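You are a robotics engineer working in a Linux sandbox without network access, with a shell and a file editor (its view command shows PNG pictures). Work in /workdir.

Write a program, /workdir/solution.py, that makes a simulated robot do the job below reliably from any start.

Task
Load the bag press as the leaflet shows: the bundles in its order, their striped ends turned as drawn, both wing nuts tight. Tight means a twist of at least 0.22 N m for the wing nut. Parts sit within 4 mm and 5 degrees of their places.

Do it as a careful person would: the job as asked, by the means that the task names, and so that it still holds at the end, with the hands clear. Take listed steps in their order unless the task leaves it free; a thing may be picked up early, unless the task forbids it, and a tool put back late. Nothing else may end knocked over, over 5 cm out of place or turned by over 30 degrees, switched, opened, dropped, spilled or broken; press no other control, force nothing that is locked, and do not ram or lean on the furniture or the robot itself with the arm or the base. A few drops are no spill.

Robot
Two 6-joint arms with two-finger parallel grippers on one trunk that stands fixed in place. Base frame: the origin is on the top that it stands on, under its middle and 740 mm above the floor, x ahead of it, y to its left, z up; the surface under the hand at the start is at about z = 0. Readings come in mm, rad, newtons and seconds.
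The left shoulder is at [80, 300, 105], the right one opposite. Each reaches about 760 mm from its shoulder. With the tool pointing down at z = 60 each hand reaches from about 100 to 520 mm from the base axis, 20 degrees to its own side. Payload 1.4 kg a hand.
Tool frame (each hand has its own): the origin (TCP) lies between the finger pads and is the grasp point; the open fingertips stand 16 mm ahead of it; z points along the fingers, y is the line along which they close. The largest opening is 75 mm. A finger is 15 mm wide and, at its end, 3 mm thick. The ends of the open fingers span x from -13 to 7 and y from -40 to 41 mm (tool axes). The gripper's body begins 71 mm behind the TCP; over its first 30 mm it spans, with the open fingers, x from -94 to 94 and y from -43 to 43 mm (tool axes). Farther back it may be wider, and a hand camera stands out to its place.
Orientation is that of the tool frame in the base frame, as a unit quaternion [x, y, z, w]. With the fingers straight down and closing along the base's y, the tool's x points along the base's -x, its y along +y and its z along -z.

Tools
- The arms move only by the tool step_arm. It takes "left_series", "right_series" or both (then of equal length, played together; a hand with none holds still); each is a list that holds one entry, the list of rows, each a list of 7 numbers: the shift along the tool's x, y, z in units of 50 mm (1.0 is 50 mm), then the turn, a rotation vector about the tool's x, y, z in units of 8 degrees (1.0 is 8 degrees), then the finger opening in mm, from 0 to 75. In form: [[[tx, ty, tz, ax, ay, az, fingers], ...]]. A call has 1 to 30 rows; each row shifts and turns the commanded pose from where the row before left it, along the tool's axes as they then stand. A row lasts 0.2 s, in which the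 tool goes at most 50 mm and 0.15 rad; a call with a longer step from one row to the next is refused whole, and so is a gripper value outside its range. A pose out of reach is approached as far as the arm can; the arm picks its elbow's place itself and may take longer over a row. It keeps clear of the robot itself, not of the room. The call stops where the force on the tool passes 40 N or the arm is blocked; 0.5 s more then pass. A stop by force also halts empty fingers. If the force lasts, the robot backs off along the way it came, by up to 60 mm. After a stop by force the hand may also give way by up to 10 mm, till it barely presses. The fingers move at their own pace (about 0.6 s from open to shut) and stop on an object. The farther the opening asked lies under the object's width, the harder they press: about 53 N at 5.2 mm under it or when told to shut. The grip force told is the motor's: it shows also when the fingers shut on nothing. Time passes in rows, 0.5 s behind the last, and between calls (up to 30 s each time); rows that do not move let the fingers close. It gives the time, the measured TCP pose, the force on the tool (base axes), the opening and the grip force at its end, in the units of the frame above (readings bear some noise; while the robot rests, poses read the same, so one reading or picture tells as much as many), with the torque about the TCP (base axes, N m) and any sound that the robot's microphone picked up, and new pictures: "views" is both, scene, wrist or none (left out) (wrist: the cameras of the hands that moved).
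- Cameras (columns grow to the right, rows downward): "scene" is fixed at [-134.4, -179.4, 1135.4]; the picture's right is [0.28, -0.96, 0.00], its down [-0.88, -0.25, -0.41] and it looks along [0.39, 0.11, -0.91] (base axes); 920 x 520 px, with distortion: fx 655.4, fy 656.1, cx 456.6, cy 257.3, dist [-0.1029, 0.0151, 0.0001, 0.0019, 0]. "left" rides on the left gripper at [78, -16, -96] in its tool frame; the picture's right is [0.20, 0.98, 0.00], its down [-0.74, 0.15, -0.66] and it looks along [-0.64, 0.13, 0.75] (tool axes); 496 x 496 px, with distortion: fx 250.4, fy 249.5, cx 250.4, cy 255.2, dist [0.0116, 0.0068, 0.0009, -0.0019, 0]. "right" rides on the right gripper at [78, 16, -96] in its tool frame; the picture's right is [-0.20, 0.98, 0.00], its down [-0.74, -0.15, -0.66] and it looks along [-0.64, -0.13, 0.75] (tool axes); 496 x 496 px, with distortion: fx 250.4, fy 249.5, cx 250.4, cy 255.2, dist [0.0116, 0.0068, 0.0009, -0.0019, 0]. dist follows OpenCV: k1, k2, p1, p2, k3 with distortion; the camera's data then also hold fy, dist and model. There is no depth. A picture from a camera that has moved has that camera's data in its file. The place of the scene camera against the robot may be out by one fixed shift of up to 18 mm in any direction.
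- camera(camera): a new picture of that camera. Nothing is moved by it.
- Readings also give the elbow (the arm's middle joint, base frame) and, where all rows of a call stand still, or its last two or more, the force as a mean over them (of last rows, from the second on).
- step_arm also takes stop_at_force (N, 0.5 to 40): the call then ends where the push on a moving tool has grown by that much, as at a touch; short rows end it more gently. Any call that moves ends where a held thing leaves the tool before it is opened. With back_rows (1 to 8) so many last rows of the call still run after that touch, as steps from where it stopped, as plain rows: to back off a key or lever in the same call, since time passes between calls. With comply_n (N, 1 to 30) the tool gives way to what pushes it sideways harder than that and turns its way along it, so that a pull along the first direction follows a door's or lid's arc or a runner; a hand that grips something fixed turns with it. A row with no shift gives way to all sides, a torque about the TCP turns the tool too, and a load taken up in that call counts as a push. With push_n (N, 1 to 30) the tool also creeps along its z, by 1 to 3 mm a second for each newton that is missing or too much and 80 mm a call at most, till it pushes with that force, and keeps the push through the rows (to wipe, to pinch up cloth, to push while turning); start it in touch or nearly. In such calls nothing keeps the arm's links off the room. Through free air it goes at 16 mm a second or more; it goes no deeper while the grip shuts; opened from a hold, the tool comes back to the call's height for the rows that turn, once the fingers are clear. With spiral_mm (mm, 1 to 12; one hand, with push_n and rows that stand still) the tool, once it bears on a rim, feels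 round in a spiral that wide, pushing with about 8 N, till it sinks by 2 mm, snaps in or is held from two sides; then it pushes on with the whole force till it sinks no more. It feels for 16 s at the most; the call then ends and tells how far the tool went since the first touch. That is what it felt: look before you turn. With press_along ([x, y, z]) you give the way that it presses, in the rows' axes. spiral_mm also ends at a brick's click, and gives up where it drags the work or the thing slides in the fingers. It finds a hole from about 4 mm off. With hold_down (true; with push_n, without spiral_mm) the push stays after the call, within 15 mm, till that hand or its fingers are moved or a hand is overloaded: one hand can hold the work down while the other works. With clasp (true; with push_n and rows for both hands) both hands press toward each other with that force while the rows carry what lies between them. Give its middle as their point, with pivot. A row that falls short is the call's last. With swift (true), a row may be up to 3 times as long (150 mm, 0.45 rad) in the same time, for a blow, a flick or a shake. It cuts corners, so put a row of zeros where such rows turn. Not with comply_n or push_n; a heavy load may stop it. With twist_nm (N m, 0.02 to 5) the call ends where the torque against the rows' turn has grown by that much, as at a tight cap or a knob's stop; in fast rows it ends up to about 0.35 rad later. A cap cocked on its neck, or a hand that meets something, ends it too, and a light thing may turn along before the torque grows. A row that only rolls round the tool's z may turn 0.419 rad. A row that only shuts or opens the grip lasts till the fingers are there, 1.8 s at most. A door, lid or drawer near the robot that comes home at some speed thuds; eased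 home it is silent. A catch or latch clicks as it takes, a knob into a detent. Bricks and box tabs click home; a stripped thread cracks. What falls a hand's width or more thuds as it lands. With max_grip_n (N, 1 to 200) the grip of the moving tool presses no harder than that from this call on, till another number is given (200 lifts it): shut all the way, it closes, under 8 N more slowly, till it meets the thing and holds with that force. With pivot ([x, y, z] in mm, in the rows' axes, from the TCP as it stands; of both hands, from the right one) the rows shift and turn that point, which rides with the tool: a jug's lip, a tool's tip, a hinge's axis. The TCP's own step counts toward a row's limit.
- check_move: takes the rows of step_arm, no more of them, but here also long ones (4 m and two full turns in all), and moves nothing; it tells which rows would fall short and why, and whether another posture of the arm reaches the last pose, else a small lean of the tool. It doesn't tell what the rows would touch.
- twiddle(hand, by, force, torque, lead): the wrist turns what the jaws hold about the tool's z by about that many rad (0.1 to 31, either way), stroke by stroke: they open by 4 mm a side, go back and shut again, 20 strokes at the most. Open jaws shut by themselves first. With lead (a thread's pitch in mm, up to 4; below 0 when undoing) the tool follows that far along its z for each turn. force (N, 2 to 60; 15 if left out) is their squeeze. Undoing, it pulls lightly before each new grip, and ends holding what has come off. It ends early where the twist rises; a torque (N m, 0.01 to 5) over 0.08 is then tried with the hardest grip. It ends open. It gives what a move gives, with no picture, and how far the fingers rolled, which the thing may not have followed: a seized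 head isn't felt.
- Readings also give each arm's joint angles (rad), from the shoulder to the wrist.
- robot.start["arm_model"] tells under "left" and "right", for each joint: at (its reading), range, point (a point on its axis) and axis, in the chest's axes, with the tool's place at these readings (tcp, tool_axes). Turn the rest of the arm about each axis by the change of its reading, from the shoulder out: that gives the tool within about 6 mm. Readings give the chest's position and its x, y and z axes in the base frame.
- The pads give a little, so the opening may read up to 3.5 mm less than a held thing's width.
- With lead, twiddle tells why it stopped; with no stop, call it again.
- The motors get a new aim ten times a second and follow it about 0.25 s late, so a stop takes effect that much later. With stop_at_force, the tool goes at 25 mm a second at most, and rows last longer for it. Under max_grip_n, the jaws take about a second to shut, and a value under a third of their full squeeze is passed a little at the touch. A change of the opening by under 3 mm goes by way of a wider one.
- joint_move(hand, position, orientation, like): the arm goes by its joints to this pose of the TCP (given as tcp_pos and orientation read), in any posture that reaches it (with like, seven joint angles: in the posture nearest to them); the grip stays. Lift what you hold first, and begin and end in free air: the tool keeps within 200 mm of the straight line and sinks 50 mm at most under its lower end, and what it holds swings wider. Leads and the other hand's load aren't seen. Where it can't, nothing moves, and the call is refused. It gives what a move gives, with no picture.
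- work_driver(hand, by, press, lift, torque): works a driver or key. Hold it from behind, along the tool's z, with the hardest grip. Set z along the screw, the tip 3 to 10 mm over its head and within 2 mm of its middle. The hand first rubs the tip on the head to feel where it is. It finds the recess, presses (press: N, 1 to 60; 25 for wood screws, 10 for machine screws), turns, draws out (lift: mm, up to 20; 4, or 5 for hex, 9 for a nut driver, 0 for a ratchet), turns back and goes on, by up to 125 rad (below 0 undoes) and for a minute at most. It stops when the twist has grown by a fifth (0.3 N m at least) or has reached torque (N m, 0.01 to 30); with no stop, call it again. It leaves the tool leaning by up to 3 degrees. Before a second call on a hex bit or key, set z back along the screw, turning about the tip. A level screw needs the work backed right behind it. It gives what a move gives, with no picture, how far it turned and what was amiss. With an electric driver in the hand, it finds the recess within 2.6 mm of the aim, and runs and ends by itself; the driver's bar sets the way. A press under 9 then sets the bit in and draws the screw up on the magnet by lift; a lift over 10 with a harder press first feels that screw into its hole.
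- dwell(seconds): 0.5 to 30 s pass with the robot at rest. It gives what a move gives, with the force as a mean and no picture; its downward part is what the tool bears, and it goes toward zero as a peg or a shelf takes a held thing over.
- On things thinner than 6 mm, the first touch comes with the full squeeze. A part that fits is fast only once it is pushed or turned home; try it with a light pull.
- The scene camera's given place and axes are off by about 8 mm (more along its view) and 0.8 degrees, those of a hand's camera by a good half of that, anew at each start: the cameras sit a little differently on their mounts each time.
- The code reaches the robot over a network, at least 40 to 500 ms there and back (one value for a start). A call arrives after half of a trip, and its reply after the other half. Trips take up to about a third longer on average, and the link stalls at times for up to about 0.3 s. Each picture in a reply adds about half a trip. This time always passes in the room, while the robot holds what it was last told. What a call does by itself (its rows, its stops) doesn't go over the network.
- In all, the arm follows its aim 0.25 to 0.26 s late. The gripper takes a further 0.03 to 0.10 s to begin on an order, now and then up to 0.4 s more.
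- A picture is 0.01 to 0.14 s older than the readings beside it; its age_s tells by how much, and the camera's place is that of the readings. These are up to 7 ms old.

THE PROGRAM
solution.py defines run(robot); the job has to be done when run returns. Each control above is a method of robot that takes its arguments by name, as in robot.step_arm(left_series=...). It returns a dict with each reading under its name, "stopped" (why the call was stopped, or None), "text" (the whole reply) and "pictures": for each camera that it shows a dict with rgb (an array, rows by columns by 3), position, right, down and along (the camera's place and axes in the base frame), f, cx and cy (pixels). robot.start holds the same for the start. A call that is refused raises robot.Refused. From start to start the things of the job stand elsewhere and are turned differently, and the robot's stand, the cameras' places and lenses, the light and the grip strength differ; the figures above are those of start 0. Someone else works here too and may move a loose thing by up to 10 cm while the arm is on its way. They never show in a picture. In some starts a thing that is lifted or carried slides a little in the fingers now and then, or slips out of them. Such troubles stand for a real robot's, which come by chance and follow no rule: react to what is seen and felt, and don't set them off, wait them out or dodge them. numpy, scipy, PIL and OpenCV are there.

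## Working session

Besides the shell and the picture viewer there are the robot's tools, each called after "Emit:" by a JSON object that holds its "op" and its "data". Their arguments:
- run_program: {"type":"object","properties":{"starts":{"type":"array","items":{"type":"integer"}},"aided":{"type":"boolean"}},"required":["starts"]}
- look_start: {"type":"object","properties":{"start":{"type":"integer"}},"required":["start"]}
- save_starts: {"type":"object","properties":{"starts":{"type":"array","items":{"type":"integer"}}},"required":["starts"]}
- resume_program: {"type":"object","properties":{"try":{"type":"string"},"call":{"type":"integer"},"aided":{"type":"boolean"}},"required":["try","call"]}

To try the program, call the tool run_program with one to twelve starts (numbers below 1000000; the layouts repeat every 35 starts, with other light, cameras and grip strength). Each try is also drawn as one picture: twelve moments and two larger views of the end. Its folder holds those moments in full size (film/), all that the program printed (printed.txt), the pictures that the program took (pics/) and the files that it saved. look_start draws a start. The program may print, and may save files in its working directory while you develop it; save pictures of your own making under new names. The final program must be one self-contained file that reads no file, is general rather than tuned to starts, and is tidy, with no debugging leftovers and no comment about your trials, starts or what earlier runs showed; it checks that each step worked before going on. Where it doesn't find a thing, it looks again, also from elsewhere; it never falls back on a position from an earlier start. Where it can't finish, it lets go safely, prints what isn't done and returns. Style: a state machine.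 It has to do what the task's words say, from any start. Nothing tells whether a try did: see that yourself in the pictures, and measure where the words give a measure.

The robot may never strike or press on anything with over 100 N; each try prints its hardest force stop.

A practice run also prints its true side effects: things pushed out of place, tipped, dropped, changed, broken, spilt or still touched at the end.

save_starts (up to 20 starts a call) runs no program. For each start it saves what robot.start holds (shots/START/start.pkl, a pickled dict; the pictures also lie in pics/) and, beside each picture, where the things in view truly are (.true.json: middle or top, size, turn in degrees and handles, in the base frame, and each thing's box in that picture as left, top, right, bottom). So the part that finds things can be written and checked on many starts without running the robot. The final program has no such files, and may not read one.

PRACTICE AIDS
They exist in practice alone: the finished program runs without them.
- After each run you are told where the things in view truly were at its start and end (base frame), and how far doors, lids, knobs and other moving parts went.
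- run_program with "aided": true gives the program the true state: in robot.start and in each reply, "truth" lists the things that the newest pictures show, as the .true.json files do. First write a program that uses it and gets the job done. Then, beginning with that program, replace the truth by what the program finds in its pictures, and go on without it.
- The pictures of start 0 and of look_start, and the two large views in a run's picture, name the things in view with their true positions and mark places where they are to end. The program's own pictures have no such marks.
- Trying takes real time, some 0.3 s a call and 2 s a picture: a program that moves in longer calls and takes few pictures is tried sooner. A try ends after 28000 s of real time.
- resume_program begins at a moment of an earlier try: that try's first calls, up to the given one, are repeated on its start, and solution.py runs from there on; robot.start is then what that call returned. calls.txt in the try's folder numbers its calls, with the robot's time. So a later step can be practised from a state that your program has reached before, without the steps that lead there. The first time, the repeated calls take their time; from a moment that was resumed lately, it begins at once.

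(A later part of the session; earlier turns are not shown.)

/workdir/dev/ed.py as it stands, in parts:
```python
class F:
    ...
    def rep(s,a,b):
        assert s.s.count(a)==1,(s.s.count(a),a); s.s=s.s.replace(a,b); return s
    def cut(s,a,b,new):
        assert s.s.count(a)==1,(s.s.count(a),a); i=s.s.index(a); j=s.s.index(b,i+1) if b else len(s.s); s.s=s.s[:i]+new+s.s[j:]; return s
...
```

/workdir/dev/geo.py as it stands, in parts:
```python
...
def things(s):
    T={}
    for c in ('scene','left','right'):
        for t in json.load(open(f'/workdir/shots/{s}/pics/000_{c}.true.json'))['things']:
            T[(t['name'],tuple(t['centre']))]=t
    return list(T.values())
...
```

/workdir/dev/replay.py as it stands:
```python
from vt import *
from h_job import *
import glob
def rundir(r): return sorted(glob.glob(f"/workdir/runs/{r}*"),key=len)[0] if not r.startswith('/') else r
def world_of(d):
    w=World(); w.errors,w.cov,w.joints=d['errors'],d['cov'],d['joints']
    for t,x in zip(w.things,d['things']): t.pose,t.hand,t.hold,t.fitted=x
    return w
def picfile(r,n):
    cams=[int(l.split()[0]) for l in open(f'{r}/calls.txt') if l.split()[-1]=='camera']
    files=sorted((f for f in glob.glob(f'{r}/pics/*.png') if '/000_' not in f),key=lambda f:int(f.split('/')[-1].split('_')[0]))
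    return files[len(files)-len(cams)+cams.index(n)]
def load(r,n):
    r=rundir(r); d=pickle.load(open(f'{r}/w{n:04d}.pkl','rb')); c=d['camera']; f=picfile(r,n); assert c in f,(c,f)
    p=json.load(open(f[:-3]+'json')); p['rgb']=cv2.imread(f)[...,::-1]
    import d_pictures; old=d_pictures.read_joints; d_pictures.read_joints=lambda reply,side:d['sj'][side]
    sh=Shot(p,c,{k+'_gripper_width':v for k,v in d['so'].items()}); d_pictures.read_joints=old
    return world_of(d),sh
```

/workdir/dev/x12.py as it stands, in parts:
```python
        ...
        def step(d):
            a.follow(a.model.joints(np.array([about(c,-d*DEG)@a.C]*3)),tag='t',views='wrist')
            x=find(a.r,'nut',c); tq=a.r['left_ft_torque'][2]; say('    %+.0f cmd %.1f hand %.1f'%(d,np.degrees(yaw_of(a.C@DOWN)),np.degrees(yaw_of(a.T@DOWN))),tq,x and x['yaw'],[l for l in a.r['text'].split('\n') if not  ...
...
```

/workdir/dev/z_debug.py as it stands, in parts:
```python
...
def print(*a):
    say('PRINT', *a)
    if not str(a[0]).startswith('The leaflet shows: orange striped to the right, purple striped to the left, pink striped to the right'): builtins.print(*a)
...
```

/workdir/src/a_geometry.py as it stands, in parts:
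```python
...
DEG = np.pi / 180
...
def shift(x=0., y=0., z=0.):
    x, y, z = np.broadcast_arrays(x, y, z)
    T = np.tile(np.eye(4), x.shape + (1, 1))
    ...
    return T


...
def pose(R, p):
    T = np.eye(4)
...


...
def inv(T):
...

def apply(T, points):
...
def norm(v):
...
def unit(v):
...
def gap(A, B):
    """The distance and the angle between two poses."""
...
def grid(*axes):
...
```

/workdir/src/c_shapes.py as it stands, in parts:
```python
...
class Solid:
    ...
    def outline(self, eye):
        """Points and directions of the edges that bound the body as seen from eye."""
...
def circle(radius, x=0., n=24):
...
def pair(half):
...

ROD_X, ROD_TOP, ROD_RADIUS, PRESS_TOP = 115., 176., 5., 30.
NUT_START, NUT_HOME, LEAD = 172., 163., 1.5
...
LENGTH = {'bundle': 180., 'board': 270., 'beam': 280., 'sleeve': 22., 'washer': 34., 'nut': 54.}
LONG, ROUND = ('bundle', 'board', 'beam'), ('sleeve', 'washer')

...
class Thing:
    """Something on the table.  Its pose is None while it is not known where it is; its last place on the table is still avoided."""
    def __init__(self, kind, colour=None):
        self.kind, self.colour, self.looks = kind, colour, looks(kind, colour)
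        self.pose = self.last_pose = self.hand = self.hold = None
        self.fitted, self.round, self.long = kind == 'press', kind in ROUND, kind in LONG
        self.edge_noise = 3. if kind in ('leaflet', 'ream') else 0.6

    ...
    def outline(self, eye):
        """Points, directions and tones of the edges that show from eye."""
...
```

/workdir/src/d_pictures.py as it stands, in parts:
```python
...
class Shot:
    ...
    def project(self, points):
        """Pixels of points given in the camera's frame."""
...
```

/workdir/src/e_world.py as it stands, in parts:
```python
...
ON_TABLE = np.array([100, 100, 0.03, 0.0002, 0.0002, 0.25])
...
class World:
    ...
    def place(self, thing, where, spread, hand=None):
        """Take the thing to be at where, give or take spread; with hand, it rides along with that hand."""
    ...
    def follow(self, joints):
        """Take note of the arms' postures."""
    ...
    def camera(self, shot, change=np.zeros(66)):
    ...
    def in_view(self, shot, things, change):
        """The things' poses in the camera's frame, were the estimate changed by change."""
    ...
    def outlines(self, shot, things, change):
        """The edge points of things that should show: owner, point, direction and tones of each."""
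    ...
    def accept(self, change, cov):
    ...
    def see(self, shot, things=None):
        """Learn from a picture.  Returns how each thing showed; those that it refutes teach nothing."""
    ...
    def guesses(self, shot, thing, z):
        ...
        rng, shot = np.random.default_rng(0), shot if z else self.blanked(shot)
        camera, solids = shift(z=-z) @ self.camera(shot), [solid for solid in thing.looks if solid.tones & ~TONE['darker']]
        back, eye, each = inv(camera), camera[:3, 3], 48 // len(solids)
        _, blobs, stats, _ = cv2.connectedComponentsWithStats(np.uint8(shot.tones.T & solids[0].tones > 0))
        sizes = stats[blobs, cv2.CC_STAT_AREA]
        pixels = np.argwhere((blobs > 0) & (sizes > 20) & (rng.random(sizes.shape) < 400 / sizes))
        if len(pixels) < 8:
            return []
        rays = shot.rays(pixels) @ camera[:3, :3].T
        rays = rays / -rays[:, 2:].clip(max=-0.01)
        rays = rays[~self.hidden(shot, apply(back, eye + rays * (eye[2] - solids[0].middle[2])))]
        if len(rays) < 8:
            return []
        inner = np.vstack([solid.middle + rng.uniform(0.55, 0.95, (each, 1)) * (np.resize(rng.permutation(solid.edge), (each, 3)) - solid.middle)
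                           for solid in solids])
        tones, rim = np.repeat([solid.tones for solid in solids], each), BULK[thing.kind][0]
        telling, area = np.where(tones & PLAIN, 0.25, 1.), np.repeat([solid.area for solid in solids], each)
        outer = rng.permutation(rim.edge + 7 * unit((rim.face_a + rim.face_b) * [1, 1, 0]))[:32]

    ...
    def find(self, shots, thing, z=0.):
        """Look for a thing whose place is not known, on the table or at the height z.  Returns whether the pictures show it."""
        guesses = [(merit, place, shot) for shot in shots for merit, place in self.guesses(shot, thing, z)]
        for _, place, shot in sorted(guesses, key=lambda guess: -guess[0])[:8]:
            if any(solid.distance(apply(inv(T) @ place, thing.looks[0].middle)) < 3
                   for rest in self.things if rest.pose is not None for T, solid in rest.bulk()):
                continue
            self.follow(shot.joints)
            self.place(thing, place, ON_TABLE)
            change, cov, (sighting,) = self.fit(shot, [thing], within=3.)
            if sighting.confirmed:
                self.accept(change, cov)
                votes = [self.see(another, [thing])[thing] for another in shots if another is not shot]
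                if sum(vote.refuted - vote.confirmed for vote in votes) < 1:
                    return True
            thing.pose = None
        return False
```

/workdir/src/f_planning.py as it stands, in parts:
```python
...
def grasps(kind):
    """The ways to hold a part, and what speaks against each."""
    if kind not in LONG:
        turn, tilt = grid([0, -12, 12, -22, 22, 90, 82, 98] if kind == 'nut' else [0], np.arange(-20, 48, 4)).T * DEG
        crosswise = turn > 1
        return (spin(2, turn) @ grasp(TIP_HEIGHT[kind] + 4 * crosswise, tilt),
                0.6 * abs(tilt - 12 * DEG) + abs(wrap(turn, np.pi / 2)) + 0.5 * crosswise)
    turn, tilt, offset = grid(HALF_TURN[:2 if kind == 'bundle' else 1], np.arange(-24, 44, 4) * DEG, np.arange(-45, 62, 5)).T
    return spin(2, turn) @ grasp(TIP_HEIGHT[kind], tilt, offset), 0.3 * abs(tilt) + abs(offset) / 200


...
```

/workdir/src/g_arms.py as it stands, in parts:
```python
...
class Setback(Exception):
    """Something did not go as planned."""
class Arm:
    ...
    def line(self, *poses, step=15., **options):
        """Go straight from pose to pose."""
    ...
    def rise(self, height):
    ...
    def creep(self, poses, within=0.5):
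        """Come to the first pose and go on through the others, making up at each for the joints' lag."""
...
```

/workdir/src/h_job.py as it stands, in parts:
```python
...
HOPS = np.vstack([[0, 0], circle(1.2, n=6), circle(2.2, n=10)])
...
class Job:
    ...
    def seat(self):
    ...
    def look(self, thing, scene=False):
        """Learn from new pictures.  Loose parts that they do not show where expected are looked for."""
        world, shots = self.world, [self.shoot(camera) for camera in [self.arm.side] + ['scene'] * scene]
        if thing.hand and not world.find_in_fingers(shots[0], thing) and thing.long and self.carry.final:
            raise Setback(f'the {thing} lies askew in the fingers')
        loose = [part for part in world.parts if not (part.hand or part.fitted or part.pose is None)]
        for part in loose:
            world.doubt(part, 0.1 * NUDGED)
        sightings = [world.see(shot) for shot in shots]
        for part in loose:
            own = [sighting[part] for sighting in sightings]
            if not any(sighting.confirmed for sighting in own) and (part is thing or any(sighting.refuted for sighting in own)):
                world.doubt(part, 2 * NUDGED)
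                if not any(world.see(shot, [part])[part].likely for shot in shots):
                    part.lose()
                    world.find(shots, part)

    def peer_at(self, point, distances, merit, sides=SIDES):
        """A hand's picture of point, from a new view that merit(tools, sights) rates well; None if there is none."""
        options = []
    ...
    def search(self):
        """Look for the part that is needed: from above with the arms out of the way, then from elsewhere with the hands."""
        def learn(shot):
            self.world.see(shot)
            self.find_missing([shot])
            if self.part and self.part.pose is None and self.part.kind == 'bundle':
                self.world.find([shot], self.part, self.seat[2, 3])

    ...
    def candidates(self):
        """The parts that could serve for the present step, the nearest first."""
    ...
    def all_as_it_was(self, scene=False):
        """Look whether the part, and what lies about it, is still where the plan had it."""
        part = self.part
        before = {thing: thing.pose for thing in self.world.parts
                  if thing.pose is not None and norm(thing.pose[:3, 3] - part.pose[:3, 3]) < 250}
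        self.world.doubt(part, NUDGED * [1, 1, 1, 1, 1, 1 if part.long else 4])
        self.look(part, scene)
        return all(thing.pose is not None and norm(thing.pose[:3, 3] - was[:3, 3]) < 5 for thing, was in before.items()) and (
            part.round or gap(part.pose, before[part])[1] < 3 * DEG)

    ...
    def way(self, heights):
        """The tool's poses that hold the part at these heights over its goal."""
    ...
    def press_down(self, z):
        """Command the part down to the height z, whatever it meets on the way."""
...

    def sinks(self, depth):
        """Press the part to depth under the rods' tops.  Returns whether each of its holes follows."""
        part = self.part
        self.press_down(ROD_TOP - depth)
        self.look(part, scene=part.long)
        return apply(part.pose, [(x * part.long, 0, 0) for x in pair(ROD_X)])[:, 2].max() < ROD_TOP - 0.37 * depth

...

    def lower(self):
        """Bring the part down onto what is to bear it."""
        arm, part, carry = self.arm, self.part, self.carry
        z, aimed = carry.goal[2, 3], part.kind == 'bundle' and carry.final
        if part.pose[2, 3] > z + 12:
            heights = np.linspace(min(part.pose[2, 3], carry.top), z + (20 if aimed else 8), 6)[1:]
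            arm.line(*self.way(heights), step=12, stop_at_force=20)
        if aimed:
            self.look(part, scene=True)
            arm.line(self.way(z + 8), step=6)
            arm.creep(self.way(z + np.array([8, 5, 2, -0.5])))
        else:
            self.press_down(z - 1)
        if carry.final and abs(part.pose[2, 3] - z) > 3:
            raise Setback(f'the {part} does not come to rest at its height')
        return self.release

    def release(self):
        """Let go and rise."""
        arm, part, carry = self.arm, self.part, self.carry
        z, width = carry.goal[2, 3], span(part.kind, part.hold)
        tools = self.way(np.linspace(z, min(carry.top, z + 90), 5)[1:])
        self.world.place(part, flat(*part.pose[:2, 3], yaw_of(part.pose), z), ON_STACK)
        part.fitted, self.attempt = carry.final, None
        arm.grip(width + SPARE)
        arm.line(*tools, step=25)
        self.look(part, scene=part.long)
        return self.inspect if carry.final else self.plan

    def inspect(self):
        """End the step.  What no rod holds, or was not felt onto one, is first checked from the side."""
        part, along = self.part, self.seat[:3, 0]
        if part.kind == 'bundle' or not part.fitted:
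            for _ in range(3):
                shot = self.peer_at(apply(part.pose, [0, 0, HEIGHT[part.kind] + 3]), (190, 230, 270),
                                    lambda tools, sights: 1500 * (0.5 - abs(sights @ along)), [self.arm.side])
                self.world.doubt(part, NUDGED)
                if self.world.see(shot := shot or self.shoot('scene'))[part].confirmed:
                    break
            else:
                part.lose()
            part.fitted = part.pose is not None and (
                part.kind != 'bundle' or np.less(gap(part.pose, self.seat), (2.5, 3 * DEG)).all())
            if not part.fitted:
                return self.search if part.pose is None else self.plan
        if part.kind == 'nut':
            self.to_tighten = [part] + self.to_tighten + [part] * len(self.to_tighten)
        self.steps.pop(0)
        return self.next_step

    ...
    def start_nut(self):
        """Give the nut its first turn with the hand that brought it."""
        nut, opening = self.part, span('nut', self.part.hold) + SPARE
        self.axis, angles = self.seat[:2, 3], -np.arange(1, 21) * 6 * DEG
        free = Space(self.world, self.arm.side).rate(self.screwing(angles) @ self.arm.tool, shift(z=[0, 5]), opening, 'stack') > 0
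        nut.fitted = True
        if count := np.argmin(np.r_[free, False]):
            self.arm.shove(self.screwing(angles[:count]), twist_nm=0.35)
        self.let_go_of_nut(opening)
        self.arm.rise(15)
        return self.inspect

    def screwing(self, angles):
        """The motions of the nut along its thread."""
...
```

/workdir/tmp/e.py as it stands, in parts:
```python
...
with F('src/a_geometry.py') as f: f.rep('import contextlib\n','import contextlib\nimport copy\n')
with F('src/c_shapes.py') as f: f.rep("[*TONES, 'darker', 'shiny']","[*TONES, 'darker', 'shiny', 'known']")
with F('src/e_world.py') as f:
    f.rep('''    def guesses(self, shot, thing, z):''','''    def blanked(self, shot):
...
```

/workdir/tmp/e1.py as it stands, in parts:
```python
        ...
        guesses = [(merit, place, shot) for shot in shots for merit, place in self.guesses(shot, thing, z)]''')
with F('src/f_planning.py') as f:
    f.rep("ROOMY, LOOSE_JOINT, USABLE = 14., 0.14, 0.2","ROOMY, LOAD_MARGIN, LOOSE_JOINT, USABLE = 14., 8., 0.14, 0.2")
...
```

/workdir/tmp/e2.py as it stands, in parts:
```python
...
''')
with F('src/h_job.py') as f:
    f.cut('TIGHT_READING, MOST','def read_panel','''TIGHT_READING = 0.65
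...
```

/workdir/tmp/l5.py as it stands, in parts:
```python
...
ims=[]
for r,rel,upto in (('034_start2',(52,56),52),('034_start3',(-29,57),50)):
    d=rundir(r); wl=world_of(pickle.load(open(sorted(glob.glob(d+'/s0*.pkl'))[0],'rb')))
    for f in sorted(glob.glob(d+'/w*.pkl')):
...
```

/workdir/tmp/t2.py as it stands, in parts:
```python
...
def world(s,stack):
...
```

```bash
cd /workdir && cat dev/fake.py && cat dev/fakeall.sh && cat dev/summ.py
```

```text
"""Kinematic stand-in: the real state machine with perfect sight."""
from vt import *
from h_job import *
import h_job, traceback
class Refused(Exception): pass
def reading(side,q):
    sign=-1 if side=='left' else 1
    return [sign*q[0],q[1],0,q[2],q[3],sign*q[4]+np.pi/2,sign*q[5]]
class Fake:
    Refused=Refused
    def __init__(s):
        s.T={k:FOOT[k]@links(np.array([0,.43,1.3,1.4,0,0.]))[-1] for k in SIDES}; s.w={k:75. for k in SIDES}; s.t=0; s.job=None; s.mz=0; s.start=s.reply(); s.worst=(99,)
    def reply(s,stopped=None):
        r=dict(t=s.t,stopped=stopped)
        for k in SIDES:
            q=joints_for(inv(FOOT[k])@s.T[k]); r.update({k+'_joint angles':reading(k,q),k+'_tcp_pos':s.T[k][:3,3],k+'_gripper_width':s.w[k],k+'_ft_torque':[0,0,s.mz],k+'_force':[0,0,0]})
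        return r
    def dwell(s,seconds): return s.reply()
    def step_arm(s,**kw):
        side='left' if 'left_series' in kw else 'right'; rows=kw[side+'_series'][0]; j=s.job; Q=[]
        for r in rows:
            assert norm(np.array(r[:3]))<=1 and norm(np.array(r[3:6]))*8*DEG<=.15,r
            s.T[side]=s.T[side]@twist(np.array(r[:6])*ROW_UNITS); s.t+=.2; Q.append(joints_for(inv(FOOT[side])@s.T[side]))
        s.t+=.8; o=rows[-1][6]
        if o: s.w[side]=o; s.mz=0
        elif s.w[side]>0 and j.part: s.w[side]=float(span(j.part.kind,inv(j.part.pose)@s.T[side]))-1
        if j.world.press.pose is not None:
            sp=Space(j.world,side,j.part); c=sp.clearance(np.array(Q),s.w[side],support='stack').min()
            if c<s.worst[0]: s.worst=(round(float(c),1),s.state,str(j.part))
        if 'twist_nm' in kw and j.part.pose[2,3]<NUT_HOME+.3: s.mz=1; return s.reply('twist')
        return s.reply()
class Dummy: pass
def setup(w,s):
    left=list(w.things)
    for t in truth(s):
        th=next((x for x in left if str(x)==name(t)),None)
        if th: left.remove(th); th.pose=true_pose(t)
    if w.press.pose[:2,1]@w.press.pose[:2,3]<0: w.press.pose=w.press.pose@spin(2,np.pi)
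def play(s,verbose=False):
    f=Fake(); j=f.job=Job(f); log=[]; views=[0]
    def shoot(c): views[0]+=1; return Dummy()
    j.shoot=shoot; j.look=lambda *a,**k:None; j.find_missing=lambda shots:setup(j.world,s) if j.world.press.pose is None else None
    World.see=lambda w,shot,things=None:dict.fromkeys(w.things,Sighting(100,1,0)); World.find_mount=lambda *a:None
    def bare(p): return (p[...,0]>60)&(p[...,0]<640)&(abs(p[...,1])<620)
    j.is_bare=bare
    h_job.read_panel=lambda w,shot,band:[('orange',True),('purple',False),('pink',True)][int(norm(DRAWN_BANDS-band).argmin())]
    h_job.print=lambda *a:None if a[0].startswith(('The leaflet shows','The press is')) else log.append(' ['+' '.join(a)+'] ')
    for n in 'begin survey calibrate read_leaflet search next_step plan approach descend take bring thread lower release inspect start_nut reach_nut regrip stroke tighten recover give_up finish'.split():
        def wrapd(n,g):
            def h():
                f.state=n
                if verbose: print(n,j.part,j.part and j.part.pose is not None and j.part.pose[:3,3])
                if n=='calibrate': log.append('v%d/%d '%tuple(sum(k==x for k,_ in j.viewed) for x in SIDES))
                if n=='approach': log.append((j.carry.side[0].upper() if j.carry.final else j.carry.side[0]))
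                if n=='next_step': log.append(' ')
                if n=='stroke': log.append('.')
                if n=='search': log.append('S')
                return g()
            h.__name__=n; return h
        setattr(j,n,wrapd(n,getattr(j,n)))
    t0=time.process_time()
    try: j.run()
    except Exception: log.append(traceback.format_exc()[-700:])
    import re
    print(s,re.sub(r'\.{2,}',lambda m:'n%d'%len(m[0]),re.sub(r'( \[Setback[^]]*\] S?)\1+',r'\1*',''.join(log)))[:260],'t%d cpu%d'%(f.t,time.process_time()-t0),f.worst,flush=True)
    return j
if __name__=='__main__':
    for s in sys.argv[1:]: play(int(s))
export OMP_NUM_THREADS=1; cd /workdir
python dev/fake.py $(seq 0 2 34) > tmp/f0.txt 2>&1 &
python dev/fake.py $(seq 1 2 34) > tmp/f1.txt 2>&1; wait; sort -n tmp/f0.txt tmp/f1.txt
import sys,re,glob
for r in sys.argv[1:]:
  for d in sorted(glob.glob(f'/workdir/runs/{r}*'),key=lambda d:int(d.split('start')[1])):
    L=open(d+'/out.txt').read().split('\n'); out=[]; st=None; hops=0; strokes=0; cur=''
    for l in L:
        m=re.match(r'([A-Z_]+) (\d+) t ([\d.]+)',l)
        if m:
            if st=='THREAD': cur+=f'h{hops}'
            st=m[1]; hops=0; t=m[3]
            if st=='STROKE': strokes+=1
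            if st=='SEARCH': cur+='S'
            if st=='RECOVER': cur+=f'!{m[2]}'
            if st=='TIGHTEN': cur+='T'
            if st=='NEXT_STEP': out.append(cur+(f'n{strokes}' if strokes else '')); cur=''; strokes=0
        if l.startswith('   carry'): cur+=l.split()[1][0].upper() if 'True' in l else l.split()[1][0]
        if st=='THREAD' and re.match(r'     \. \d+ \w 5 ',l): hops+=1
    print(d.split('/')[-1][4:].replace('start',''),t,' '.join(x or '-' for x in out),cur)
```

```bash
cd /workdir/dev && cat > t_find.py <<'E'
from replay import *
import copy
from z_ov import overlay
EXTRA={'034_start2':(52,56),'034_start3':(-29,57)}
res=collections.Counter(); notes=[]; tiles=[]
def tile(w,sh,x,txt):
    u=sh.project(apply(inv(w.camera(sh)),x.pose[:3,3]))
    im=overlay(w,sh,[x]); im=cv2.getRectSubPix(im,(70,70),(float(u[0]),float(u[1]))); im=cv2.resize(im,None,fx=2.5,fy=2.5,interpolation=cv2.INTER_CUBIC)
    cv2.putText(im,txt,(2,12),0,.4,(0,255,255)); tiles.append(im)
for r in sys.argv[2:]:
    d=rundir(r); snap=sorted(glob.glob(d+'/s0*.pkl'))[0]; upto=int(snap[-8:-4])
    for f in sorted(glob.glob(d+'/w*.pkl'))[::2]:
        n=int(f[-8:-4])
        if n>upto: break
        _,sh=load(r,n)
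        def fresh():
            w=world_of(pickle.load(open(snap,'rb'))); w.follow(sh.joints)
            for t in w.parts:
                if t.kind=='sleeve' and t.pose is None and r in EXTRA: w.place(t,w.press.pose@shift(*EXTRA[r]),ON_TABLE*[.01,.01,1,1,1,1])
            return w
        S=fresh().see(sh); S=list(S.values())
        for k in (1,4,9,10,11,12,13,14):
            w=fresh(); t=w.things[k]; P=t.pose
            if P is None or not S[k].confirmed or (k<9 and n%3): continue
            t.pose=None; ok=w.find([sh],t); key=t.kind if k<13 or not(r in EXTRA and norm(apply(inv(w.press.pose),P[:3,3])[:2]-EXTRA[r])<5) else 'tight'
            v='miss' if not ok else 'ok' if norm(t.pose[:3,3]-P[:3,3])<6 else 'WRONG'
            res[key,v]+=1
            if v=='WRONG': tile(w,sh,t,f'W {r[-2:]}:{n} {t.kind[:3]}')
        for k in (9,11,13):
            w=fresh(); t=w.things[k]
            if any(x.pose is None for x in w.parts if x.kind==t.kind): continue
            x=Thing(t.kind); j=w.things.index(w.things[8]); w.block[x]=w.block[w.things[j]]; old=w.things[j]; w.things[j]=x
            if old.pose is not None: w.block[old]=w.block[x]; w.things.append(old)
            res['tests']+=1
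            if w.find([sh],x): res[t.kind,'PHANTOM']+=1; tile(w,sh,x,f'P {r[-2:]}:{n} {t.kind[:3]}')
print(sorted(res.items(),key=str))
if tiles:
    tiles=tiles[:18]; tiles+=[0*tiles[0]]*(-len(tiles)%6); cv2.imwrite(f'../tmp/{sys.argv[1]}.png',np.vstack([np.hstack(tiles[i:i+6]) for i in range(0,len(tiles),6)]))
E
cat > z_ov.py <<'E'
from vt import *
from h_job import *
def overlay(w, shot, th=None):
    im = (255 * (np.clip(shot.rgb[..., ::-1], 0, 255) / 255) ** .8).astype(np.uint8).copy()
    th = th or [t for t in w.things if t.pose is not None]
    z = np.zeros(len(w.cov)); o, p, a, t = w.outlines(shot, th, z)
    if len(o):
        for u in shot.project(apply(w.in_view(shot, th, z)[o], p[:, None])[:, 0]): cv2.circle(im, tuple((u * 8).round().astype(int).tolist()), 3, (0, 0, 255), -1, cv2.LINE_AA, 3)
    return im
E
export OMP_NUM_THREADS=1
(python t_find.py a 034_start2 034_start20 034_start24 034_start29 & python t_find.py b 034_start3 034_start32 034_start4 034_start6; wait)
```

```text
[('tests', 129), (('board', 'WRONG'), 1), (('board', 'miss'), 3), (('board', 'ok'), 9), (('bundle', 'miss'), 1), (('bundle', 'ok'), 5), (('nut', 'PHANTOM'), 1), (('nut', 'WRONG'), 1), (('nut', 'miss'), 5), (('nut', 'ok'), 43), (('sleeve', 'miss'), 2), (('sleeve', 'ok'), 29), (('tight', 'miss'), 2), (('tight', 'ok'), 5), (('washer', 'PHANTOM'), 3), (('washer', 'WRONG'), 5), (('washer', 'miss'), 3), (('washer', 'ok'), 25)]
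[('tests', 132), (('board', 'WRONG'), 4), (('board', 'miss'), 1), (('board', 'ok'), 7), (('bundle', 'miss'), 3), (('bundle', 'ok'), 3), (('nut', 'WRONG'), 1), (('nut', 'miss'), 3), (('nut', 'ok'), 49), (('sleeve', 'PHANTOM'), 1), (('sleeve', 'miss'), 4), (('sleeve', 'ok'), 35), (('tight', 'miss'), 3), (('tight', 'ok'), 5), (('washer', 'PHANTOM'), 6), (('washer', 'WRONG'), 2), (('washer', 'miss'), 4), (('washer', 'ok'), 28)]
```

View /workdir/tmp/a.png

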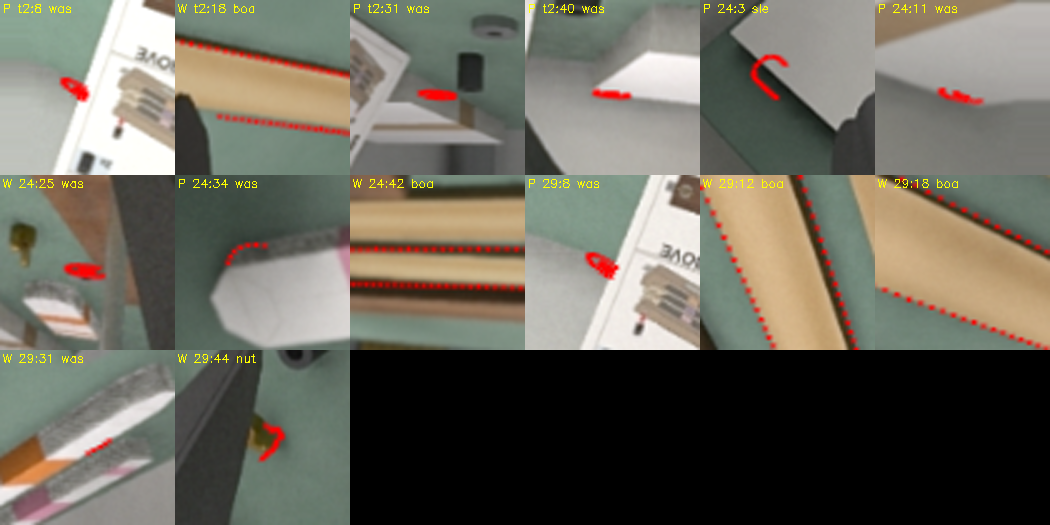

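View /workdir/tmp/b.png

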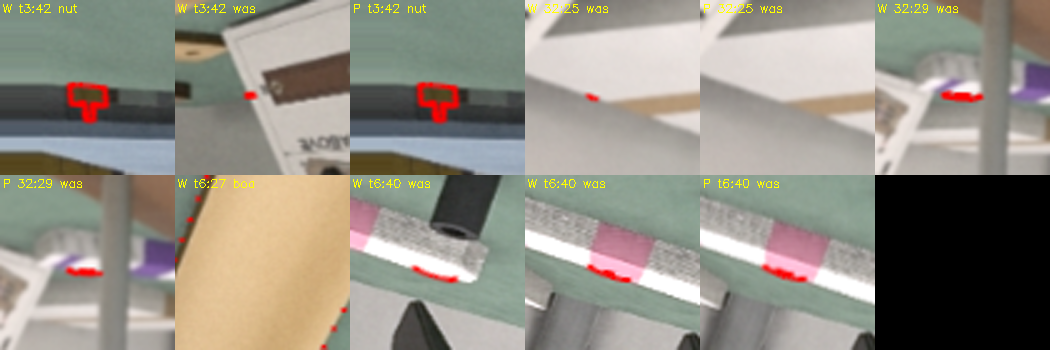

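```bash
cd /workdir && cat dev/ed.py && python - <<'E'
import sys; sys.path.insert(0,'dev')
from ed import F
with F('src/e_world.py') as f:
    f.rep("""        rays = shot.rays(pixels) @ camera[:3, :3].T
        rays = rays / -rays[:, 2:].clip(max=-0.01)
""","""        rays = unit(shot.rays(pixels)) @ camera[:3, :3].T
        rays = (rays / -rays[:, 2:].clip(max=-0.01))[rays[:, 2] < -0.45]
""")
    f.rep("""            if sighting.confirmed:
                self.accept(change, cov)
                votes""","""            whole = thing.outline(inv(self.in_view(shot, [thing], change))[0, :3, 3])[0]
            if sighting.confirmed and len(self.outlines(shot, [thing], change)[0]) > 0.6 * len(whole) * thing.small:
                self.accept(change, cov)
                votes""")
with F('src/c_shapes.py') as f:
    f.rep("""        self.fitted, self.round, self.long = kind == 'press', kind in ROUND, kind in LONG
""","""        self.fitted, self.round, self.long, self.small = kind == 'press', kind in ROUND, kind in LONG, kind in SMALL
""")
    f.rep("""LONG, ROUND = ('bundle', 'board', 'beam'), ('sleeve', 'washer')""","""LONG, SMALL, ROUND = ('bundle', 'board', 'beam'), ('sleeve', 'washer', 'nut'), ('sleeve', 'washer')""")
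E
cd dev; export OMP_NUM_THREADS=1
(python t_find.py a 034_start2 034_start20 034_start24 034_start29 & python t_find.py b 034_start3 034_start32 034_start4 034_start6; wait)
```

```text
class F:
    def __init__(s,p): s.p='/workdir/'+p; s.s=open(s.p).read()
    def rep(s,a,b):
        assert s.s.count(a)==1,(s.s.count(a),a); s.s=s.s.replace(a,b); return s
    def cut(s,a,b,new):
        assert s.s.count(a)==1,(s.s.count(a),a); i=s.s.index(a); j=s.s.index(b,i+1) if b else len(s.s); s.s=s.s[:i]+new+s.s[j:]; return s
    def __enter__(s): return s
    def __exit__(s,e,*a):
        if e is None: open(s.p,'w').write(s.s)
[('tests', 129), (('board', 'WRONG'), 1), (('board', 'miss'), 5), (('board', 'ok'), 7), (('bundle', 'miss'), 1), (('bundle', 'ok'), 5), (('nut', 'miss'), 16), (('nut', 'ok'), 33), (('sleeve', 'miss'), 8), (('sleeve', 'ok'), 23), (('tight', 'miss'), 5), (('tight', 'ok'), 2), (('washer', 'miss'), 13), (('washer', 'ok'), 20)]
[('tests', 132), (('board', 'WRONG'), 3), (('board', 'miss'), 2), (('board', 'ok'), 7), (('bundle', 'miss'), 3), (('bundle', 'ok'), 3), (('nut', 'miss'), 16), (('nut', 'ok'), 37), (('sleeve', 'miss'), 10), (('sleeve', 'ok'), 29), (('tight', 'miss'), 6), (('tight', 'ok'), 2), (('washer', 'miss'), 12), (('washer', 'ok'), 22)]
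```

```bash
cd /workdir && python - <<'E'
import sys; sys.path.insert(0,'dev')
from ed import F
with F('src/e_world.py') as f:
    f.rep("[rays[:, 2] < -0.45]","[rays[:, 2] < (-0.45 if thing.kind == 'washer' else -0.22)]")
    f.rep("> 0.6 * len(whole)","> 0.5 * len(whole)")
E
cd dev; export OMP_NUM_THREADS=1
(python t_find.py a 034_start2 034_start20 034_start24 034_start29 & python t_find.py b 034_start3 034_start32 034_start4 034_start6; wait)
```

```text
[('tests', 129), (('board', 'WRONG'), 1), (('board', 'miss'), 3), (('board', 'ok'), 9), (('bundle', 'miss'), 1), (('bundle', 'ok'), 5), (('nut', 'miss'), 8), (('nut', 'ok'), 41), (('sleeve', 'miss'), 3), (('sleeve', 'ok'), 28), (('tight', 'miss'), 2), (('tight', 'ok'), 5), (('washer', 'miss'), 13), (('washer', 'ok'), 20)]
[('tests', 132), (('board', 'WRONG'), 4), (('board', 'miss'), 1), (('board', 'ok'), 7), (('bundle', 'miss'), 3), (('bundle', 'ok'), 3), (('nut', 'miss'), 5), (('nut', 'ok'), 48), (('sleeve', 'PHANTOM'), 1), (('sleeve', 'miss'), 6), (('sleeve', 'ok'), 33), (('tight', 'miss'), 4), (('tight', 'ok'), 4), (('washer', 'miss'), 12), (('washer', 'ok'), 22)]
```

```bash
cd /workdir && cat tmp/l1.py; python - <<'E'
import re,glob,collections
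import numpy as np
R=collections.defaultdict(list)
for d in sorted(glob.glob('runs/034*')):
    st=None
    for l in open(d+'/out.txt'):
        m=re.match(r'([A-Z_]+) (\d+) t \S+ cpu \d+ ?(\w+)?',l)
        if m:
            if st=='THREAD': R[kind].append(cur)
            st=m[1]; kind=m[3]; cur=[]
        m=re.match(r'     \. \d+ \w 5 at \[([^]]*)\]',l)
        if m and st=='THREAD': cur.append(float(m[1].split()[2]))
for k,v in R.items(): print(k,' | '.join(' '.join(f'{z-176:.1f}' for z in c) for c in v))
E
```

```text
import re,glob,sys
kind=sys.argv[1]
for d in sorted(glob.glob('/workdir/runs/'+sys.argv[2]+'*/out.txt')):
    L=open(d).read().split('\n'); carry=''
    for i,l in enumerate(L):
        if l.startswith('   carry'): carry=l
        if l.startswith('LOWER') and kind in l and 'True' in carry:
            o=[]
            for m in L[i+1:]:
                if not m.startswith('   '): break
                g=re.match(r'     \. (\d+) (\w) \d+ at \[(.*?)\] lag \[(.*?)\] F \[(.*?)\]',m)
                if g: o.append('z%s lag%s F%s'%(g[3].split()[2],g[4].split()[2],g[5].split()[2]))
            rel=re.search(r'rel \[(.*?)\]',l)[1].split()
            print(d.split('/')[-2][9:],l.split()[1],carry.split()[1][0],' '.join(re.search(r'\[(.*?)\]',carry)[1].split()[3:]),'|',' '.join(rel[:2]+rel[3:5]),'|',*o)
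board -6.4 -13.1 | -6.5 -13.8 | -6.4 -13.8 | -5.3 -14.8 | -6.1 -14.6 | -5.5 -14.3 | -6.2 -14.1 | -5.5 -13.2 | 3.3 -5.6 -14.4 | -3.1 -2.4 -1.8 -3.7 -16.0 | -6.1 -13.2 | -5.3 -14.3 | -5.4 -14.1 | -5.5 -14.9 | -6.3 -14.2 | -6.6 -13.5 | -6.4 -13.6 | -10.8 -13.3
beam -7.0 -14.4 | -5.5 -14.1 | -6.6 -13.8 | -6.0 -14.7 | -5.3 -14.4 | -5.3 -14.5 | -6.7 -13.4 | -0.1 -5.5 -15.0
sleeve -0.5 0.1 -6.2 -15.1 | -6.4 -13.2 | -5.1 -14.1 | -4.9 -15.3 | -6.1 -13.3 | -7.2 -13.8 | -6.3 -14.5 | -6.7 -14.3 | -6.3 -14.7 | -6.7 -14.3 | -6.5 -13.1 | -6.3 -14.6 | -4.1 -14.3 | -5.8 -13.8 | -6.2 -14.1 | -5.8 -13.0 | -6.6 -13.5 | -7.1 -13.4
washer -6.7 -14.3 | -0.5 -5.2 -14.7 | -6.5 -14.0 | -6.6 -13.8 | -5.6 -14.5 | -6.4 -14.3 | -0.3 -5.5 -14.8 | -1.5 -0.2 -6.0 -14.9 |  | -6.5 -14.8 |  | 1.1 2.6 4.4 1.5 3.0 2.3 3.9 3.1 -0.1 1.2 0.0 -12.5 | -1.0 -6.4 -13.8
nut -3.8 | -0.9 -0.8 -1.2 -0.9 -0.8 -1.0 -0.6 -0.8 -3.5 | -0.1 0.5 0.3 0.2 -2.3 0.1 -0.1 0.3 0.1 0.0 0.1 -2.4 | -4.6 | -2.1 -1.5 -2.3 -2.7 -1.8 -1.3 -0.7 -1.1 -0.9 -1.7 -2.4 -2.7 -2.4 -2.5 -1.4 -1.3 -1.8 | -3.3 | -3.8 | -3.8 | -0.8 -0.6 -0.6 -1.1 -1.1 -0.8 -0.7 -0.6 -0.7 -3.0 | -1.2 -3.9 | -3.6
```

```bash
cd /workdir && python tmp/l1.py sleeve 034 | head -30; python tmp/l1.py board 034 | head -30; python tmp/l1.py beam 034 | head
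```

```text
2 381 l 26. -7. 147.3 | -115.5 0.1 -0.6 -0.6 | z133.9 lag-0.1 F1.9 z126. lag0.9 F4.7
20 348 l 20.8 -17.5 97.9 | -115.6 0.8 0.1 0.1 | z135.8 lag1.8 F5. z131.2 lag7.9 F22.6
20 368 l 20.8 -17.5 97.9 | -114.7 -0.3 0.2 0.3 | z133.3 lag-0.6 F0.2 z125.8 lag0.3 F3.1
20 401 l 18.7 -18.7 88.1 | 114.6 -0. 0.1 -0. | z135.2 lag1.4 F6.1 z125.2 lag1.6 F3.
24 338 l 63.6 -5.6 157.4 | -114.4 0.3 0.7 0.7 | z136.1 lag2.2 F0.8 z125.5 lag2.7 F0.5
24 375 r -2.1 -23.8 -9.8 | 114.2 -0.2 0. 0.2 | z134.4 lag0.3 F2.9 z125.9 lag1.2 F2.6
29 367 l 22.2 -3.9 157.8 | -115.6 0.2 -0. 0.2 | z135.7 lag1.8 F8.3 z130.7 lag7.5 F28.3
29 389 l 22.2 -3.9 157.8 | -114.8 -0.1 -0.3 0.3 | z133.2 lag-0.6 F2.6 z125.4 lag-0.2 F4.8
29 424 l 15.6 -15.6 88.5 | 115.7 -0.3 0.2 0.1 | z133.2 lag-0.9 F2.4 z125.7 lag-0.3 F3.
3 391 l 17.3 -37.2 47.7 | -114.7 -1.2 0.2 -0.1 | z133.5 lag-0.3 F1.5 z125.7 lag0.3 F3.8
32 405 l -27.7 -4.9 -157. | -115.4 0.5 -0.5 -0.2 | z136.3 lag2.3 F3.8 z133.1 lag10.3 F21.4
32 427 l -27.7 -4.9 -157. | -114.4 -0.9 0.2 0. | z133.6 lag-0.4 F1.5 z125.7 lag0.3 F5.4
32 464 r 22.9 -39.6 56.6 | 114.7 0.5 -0.3 0.4 | z134.6 lag0.4 F1.9 z125.4 lag0.7 F2.1
4 405 l 22.2 -3.9 157.8 | -115.5 0.9 0.1 0. | z135.7 lag1.8 F5.6 z125.2 lag2.1 F2.9
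4 442 r -11.1 -13.2 -79. | 115.7 0.7 -0. -0.3 | z135.5 lag1.4 F5.3 z124.9 lag1.3 F6.1
6 388 l -20.8 -12. -118. | -115.3 0.6 0.2 0.1 | z135.7 lag1.6 F7.2 z125.4 lag1.9 F2.5
6 421 l 8.7 -18.6 49.2 | 114. -0.3 0.2 -0.1 | z135.5 lag1.4 F7.3 z133.3 lag9.6 F22.9
6 443 l 8.7 -18.6 49.2 | 114.6 -0.4 0.1 -0.3 | z133.8 lag-0.3 F1.9 z125.7 lag0.4 F4.5
2 132 r 0. -35.8 0. | -1. -0.5 0.6 -0.1 | z60.6 lag2.4 F1.3 z50.9 lag4.5 F7.5
2 241 r -43.3 -0. -173.8 | 0.3 0.4 0. 0.1 | z86.3 lag-1. F1.1 z79. lag0.1 F3.2
20 125 l -55.3 -0. -170.3 | 0.5 -0.3 -0.1 0.9 | z59.1 lag1.4 F-0.1 z49.3 lag1.8 F3.3
20 209 r -43.3 -0. -173.8 | 0.9 0.6 -0.3 -0.2 | z133.1 lag45.4 F-4.7
20 234 r -43.3 -0. -173.8 | 1.1 -0. -0.3 -0.5 | z87.7 lag0.8 F1.4 z80.8 lag3.3 F4.5
24 128 r 0. -35.8 0. | 0. -0.4 -0.2 0.1 | z59. lag0.8 F1.2 z49.5 lag1.4 F3.8
24 205 r -31.1 -0. -176.4 | 0.1 -0.1 0.1 -0.1 | z87. lag-0.1 F0.9 z78.9 lag0.7 F2.9
29 123 l 0. -35.8 0. | -0.6 -0.3 -0.1 -0.1 | z58.9 lag0.6 F2.3 z49.6 lag1.3 F5.6
29 231 r -55.3 -0. -170.3 | 0.8 0.1 -0.3 -0.6 | z84.2 lag-3.3 F-1.9 z79.2 lag-2.1 F1.6
3 159 r -55.3 -0. -170.3 | -1.5 -0.8 0.2 -0.3 | z57.9 lag-0.8 F1.7 z49.8 lag0.3 F3.1
3 248 r -49.4 -0. -172.1 | 0.1 -0.5 -0.1 -0.2 | z87.3 lag0.2 F1. z78.5 lag0.7 F2.6
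32 148 r -55.3 -0. -170.3 | -0.5 -0.1 -0.3 -0.1 | z61.3 lag3.2 F-0.2 z49.3 lag3.5 F3.
32 261 r -49.4 -0. -172.1 | 0.8 -0.9 -0. -0.2 | z131.9 lag46.5 F-2.8
32 286 r -49.4 -0. -172.1 | 0.4 0.3 0. -0.1 | z88.2 lag1. F0.7 z78.8 lag2. F0.2
4 149 r -49.4 -0. -172.1 | -0.5 0. 0.1 0.2 | z58.3 lag0.1 F0.4 z49.8 lag0.9 F3.4
4 258 r -24.9 -0. -177.3 | -0.9 -0.2 -0.2 -0.3 | z88.4 lag1.4 F0.8 z79. lag2.3 F4.9
6 124 l 0. -39.8 0. | -0.4 0.7 -0.2 -0.3 | z59. lag1. F1.1 z49.4 lag1.4 F4.2
6 219 r 0. -27.9 0. | 0.5 -0.7 0.4 0. | z85.5 lag-1.2 F0.7 z79. lag-0.3 F2.6
2 327 r 0. -31.8 0. | -0. 1.2 -0.5 0.2 | z115. lag-1.1 F0. z108.5 lag0.2 F0.2
20 315 r 0. -31.8 0. | -0.4 -0.7 0.2 -0.5 | z114.4 lag-1.6 F0.5 z108.4 lag-0.4 F3.1
24 307 r 0. -23.9 0. | -0.2 -1.1 0.1 -0. | z115.4 lag-0.6 F-0.1 z108. lag0.3 F1.3
29 332 r 0. -31.8 0. | -0.3 0.2 -0.6 0.9 | z115.2 lag-0.9 F-0.1 z108.4 lag0.3 F1.7
3 353 r -49.4 -0. -172.1 | 0.9 -0.7 -0.2 -0.1 | z114.7 lag-1.3 F0.7 z108.7 lag0.3 F1.7
32 370 r 0. -31.8 0. | 1. -0.8 -2.9 0.5 | z114.7 lag-1.3 F-0.6 z108.7 lag0.2 F0.4
4 367 r 0. -19.9 0. | 0.7 -0.3 -0.3 0.3 | z116.5 lag0.3 F0.5 z108.2 lag1.4 F1.6
6 351 r 0. -31.8 0. | 1. -0. -5.8 0.2 | z113. lag-3.1 F-0.3 z109. lag-1.2 F1.9
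```

```bash
cd /workdir && python - <<'E'
import sys; sys.path.insert(0,'dev')
from ed import F
with F('src/c_shapes.py') as f:
    f.rep("ROD_X, ROD_TOP, ROD_RADIUS, PRESS_TOP = 115., 176., 5., 30.","ROD_X, ROD_TOP, THREAD_END, ROD_RADIUS, PRESS_TOP = 115., 176., 136., 5., 30.")
with F('src/f_planning.py') as f:
    f.rep("""        turn, tilt = grid([0, -12, 12, -22, 22, 90, 82, 98] if kind == 'nut' else [0], np.arange(-20, 48, 4)).T * DEG
""","""        turn, tilt = grid([0, -12, 12, -22, 22, 90, 82, 98] if kind == 'nut' else [0], range(-20, 30 if kind == 'washer' else 48, 4)).T * DEG
""")
with F('src/h_job.py') as f:
    f.cut("    def sinks(self, depth):","    def lower(self):",'''    def sinks_to(self, z):
        """Press the part down to the height z.  Returns whether each of its holes follows."""
        part = self.part
        self.press_down(z)
        self.look(part, scene=part.long)
        return apply(part.pose, [(x * part.long, 0, 0) for x in pair(ROD_X)])[:, 2].max() < z + 3.8

    def passes(self, ledge, hops):
        """Feel the part past a ledge: where it stands on it, lift it and try a little aside.  Returns whether it is past."""
        depths = [ledge - 6] if self.part.kind == 'nut' else [ledge - 6, max(ledge - 14, self.seat[2, 3] - 1)]
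        for self.offset in shift(*hops.T) @ self.offset:
            tools = self.way(ledge + np.array([7, 4, 2.5, 1]))
            self.arm.line(tools[0], step=5)
            self.arm.creep(tools)
            if all(self.sinks_to(z) for z in depths):
                return True
        return False

    def thread(self):
        """Work the part onto the rods' tops, and over the step where their threads end."""
        part = self.part
        for ledge, reach in ((ROD_TOP, 1.), (THREAD_END, 0.7)):
            if ledge > self.seat[2, 3] and not self.passes(ledge, HOPS * reach * (1.6 if part.long else 1)):
                self.visits['bring'] += 2
                raise Setback(f'the {part} does not go onto the rods')
        return self.start_nut if part.kind == 'nut' else self.lower

''')
    f.rep("""            arm.line(*self.way(heights), step=12, stop_at_force=20)
""","""            arm.line(*self.way(heights), step=12, stop_at_force=20 if carry.final else 35)
""")
    f.rep('''        """Learn from new pictures.  Loose parts that they do not show where expected are looked for."""''',
          '''        """Learn from new pictures.  Loose parts that they do not show where expected are looked for.
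        Returns whether they plainly show the thing where expected."""''')
    f.rep("""                    world.find(shots, part)

""","""                    world.find(shots, part)
        return any(sighting[thing].confirmed for sighting in sightings)

""")
    f.rep("""        arm.line(*tools, step=25)
        self.look(part, scene=part.long)
""","""        arm.line(*tools, step=25)
        part.fitted &= self.look(part, scene=part.long)
""")
    f.rep('''"""End the step.  What no rod holds, or was not felt onto one, is first checked from the side."""''',
          '''"""End the step.  What no rod holds, or was not plainly seen on one, is first checked from the side."""''')
    f.rep("""        self.arm.rise(15)
        return self.inspect
""","""        self.arm.rise(15)
        nut.fitted = self.look(nut)
        return self.inspect
""")
    f.rep("""            part.round or gap(part.pose, before[part])[1] < 3 * DEG)""","""            part.round or gap(part.pose, before[part])[1] < (3 if part.long else 6) * DEG)""")
    f.rep("""                learn(shot)
        return self.plan
""","""                learn(shot)
        return self.plan if self.candidates() else self.search
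""")
E
sed -i 's/j.look=lambda \*a,\*\*k:None/j.look=lambda *a,**k:True/' dev/fake.py; grep -n PRESS dev/vt.py | cut -c1-300; python - <<'E'
import re,glob,collections
R=collections.defaultdict(list)
for d in sorted(glob.glob('/workdir/runs/034*')):
    st=None
    for l in open(d+'/out.txt'):
        m=re.match(r'([A-Z_]+) (\d+) t \S+ cpu \d+ ?(\w+ bundle|\w+)?',l)
        if m: st=m[1]; kind=(m[3] or '').split()[-1:]; k3=(m[3] or '')[:3]
        if st=='RELEASE' and l.startswith('   see') and 'scene' not in l:
            g=re.findall(k3+r'([!?]?)\((\d+),([\d.]+)',l)
            R[kind[0]].append('/'.join(x[0]+x[2][1:] for x in g) or '-')
for k,v in R.items(): print(k,*v)
E
```

```text
33:PRESS={k:c for c,ks in {(330,0):(0,2,7,12,14,15,21,22,26,30,31,32,34),(330,50):(1,3,16),(330,100):(8,11,20,25),(330,150):(28,),(330,200):(23,),(330,-100):(9,17,27),(330,-200):(13,33),(330,-300):(18,),(280,-50):(5,24),(280,0):(19,),(280,50):(10,),(280,100):(29,),(230,0):(4,),(400,80):(6,)}.items()
34:def truth(s): return geo.things(s if s<40 else s%35)+[dict(name='press',centre=[*PRESS[s%35],15],yaw=47 if s%35==6 else 90,foot_top_z=[0,30])]
bundle .94 .76 .00 .92 .83 .92 .70 .94 .93 .71 .72 .96 .74 .00 .76 .88 .95 .00 .72 .93 .79 .79 .88 .75 .88 .94 .80 .94 .75 .88 .92 .94 !.22 .88
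board .00 .00 .00 .96 .00 .98 .00 .00 .00 .00 .00 .00 .00 .99 .00 .97
beam .72 .73 .69 .72 .70 .73 .67 .93 .70
sleeve ?.49 .74 .57 .61 .59 .74 .72 .66 .85 .88 .72 .94 .85 .87
washer .96 .95 .85 .00 .00 .00 .00 .00 .74 .00 .96 .00 .00 .00 .95 .00 ?.08 .95
nut ?.37
```

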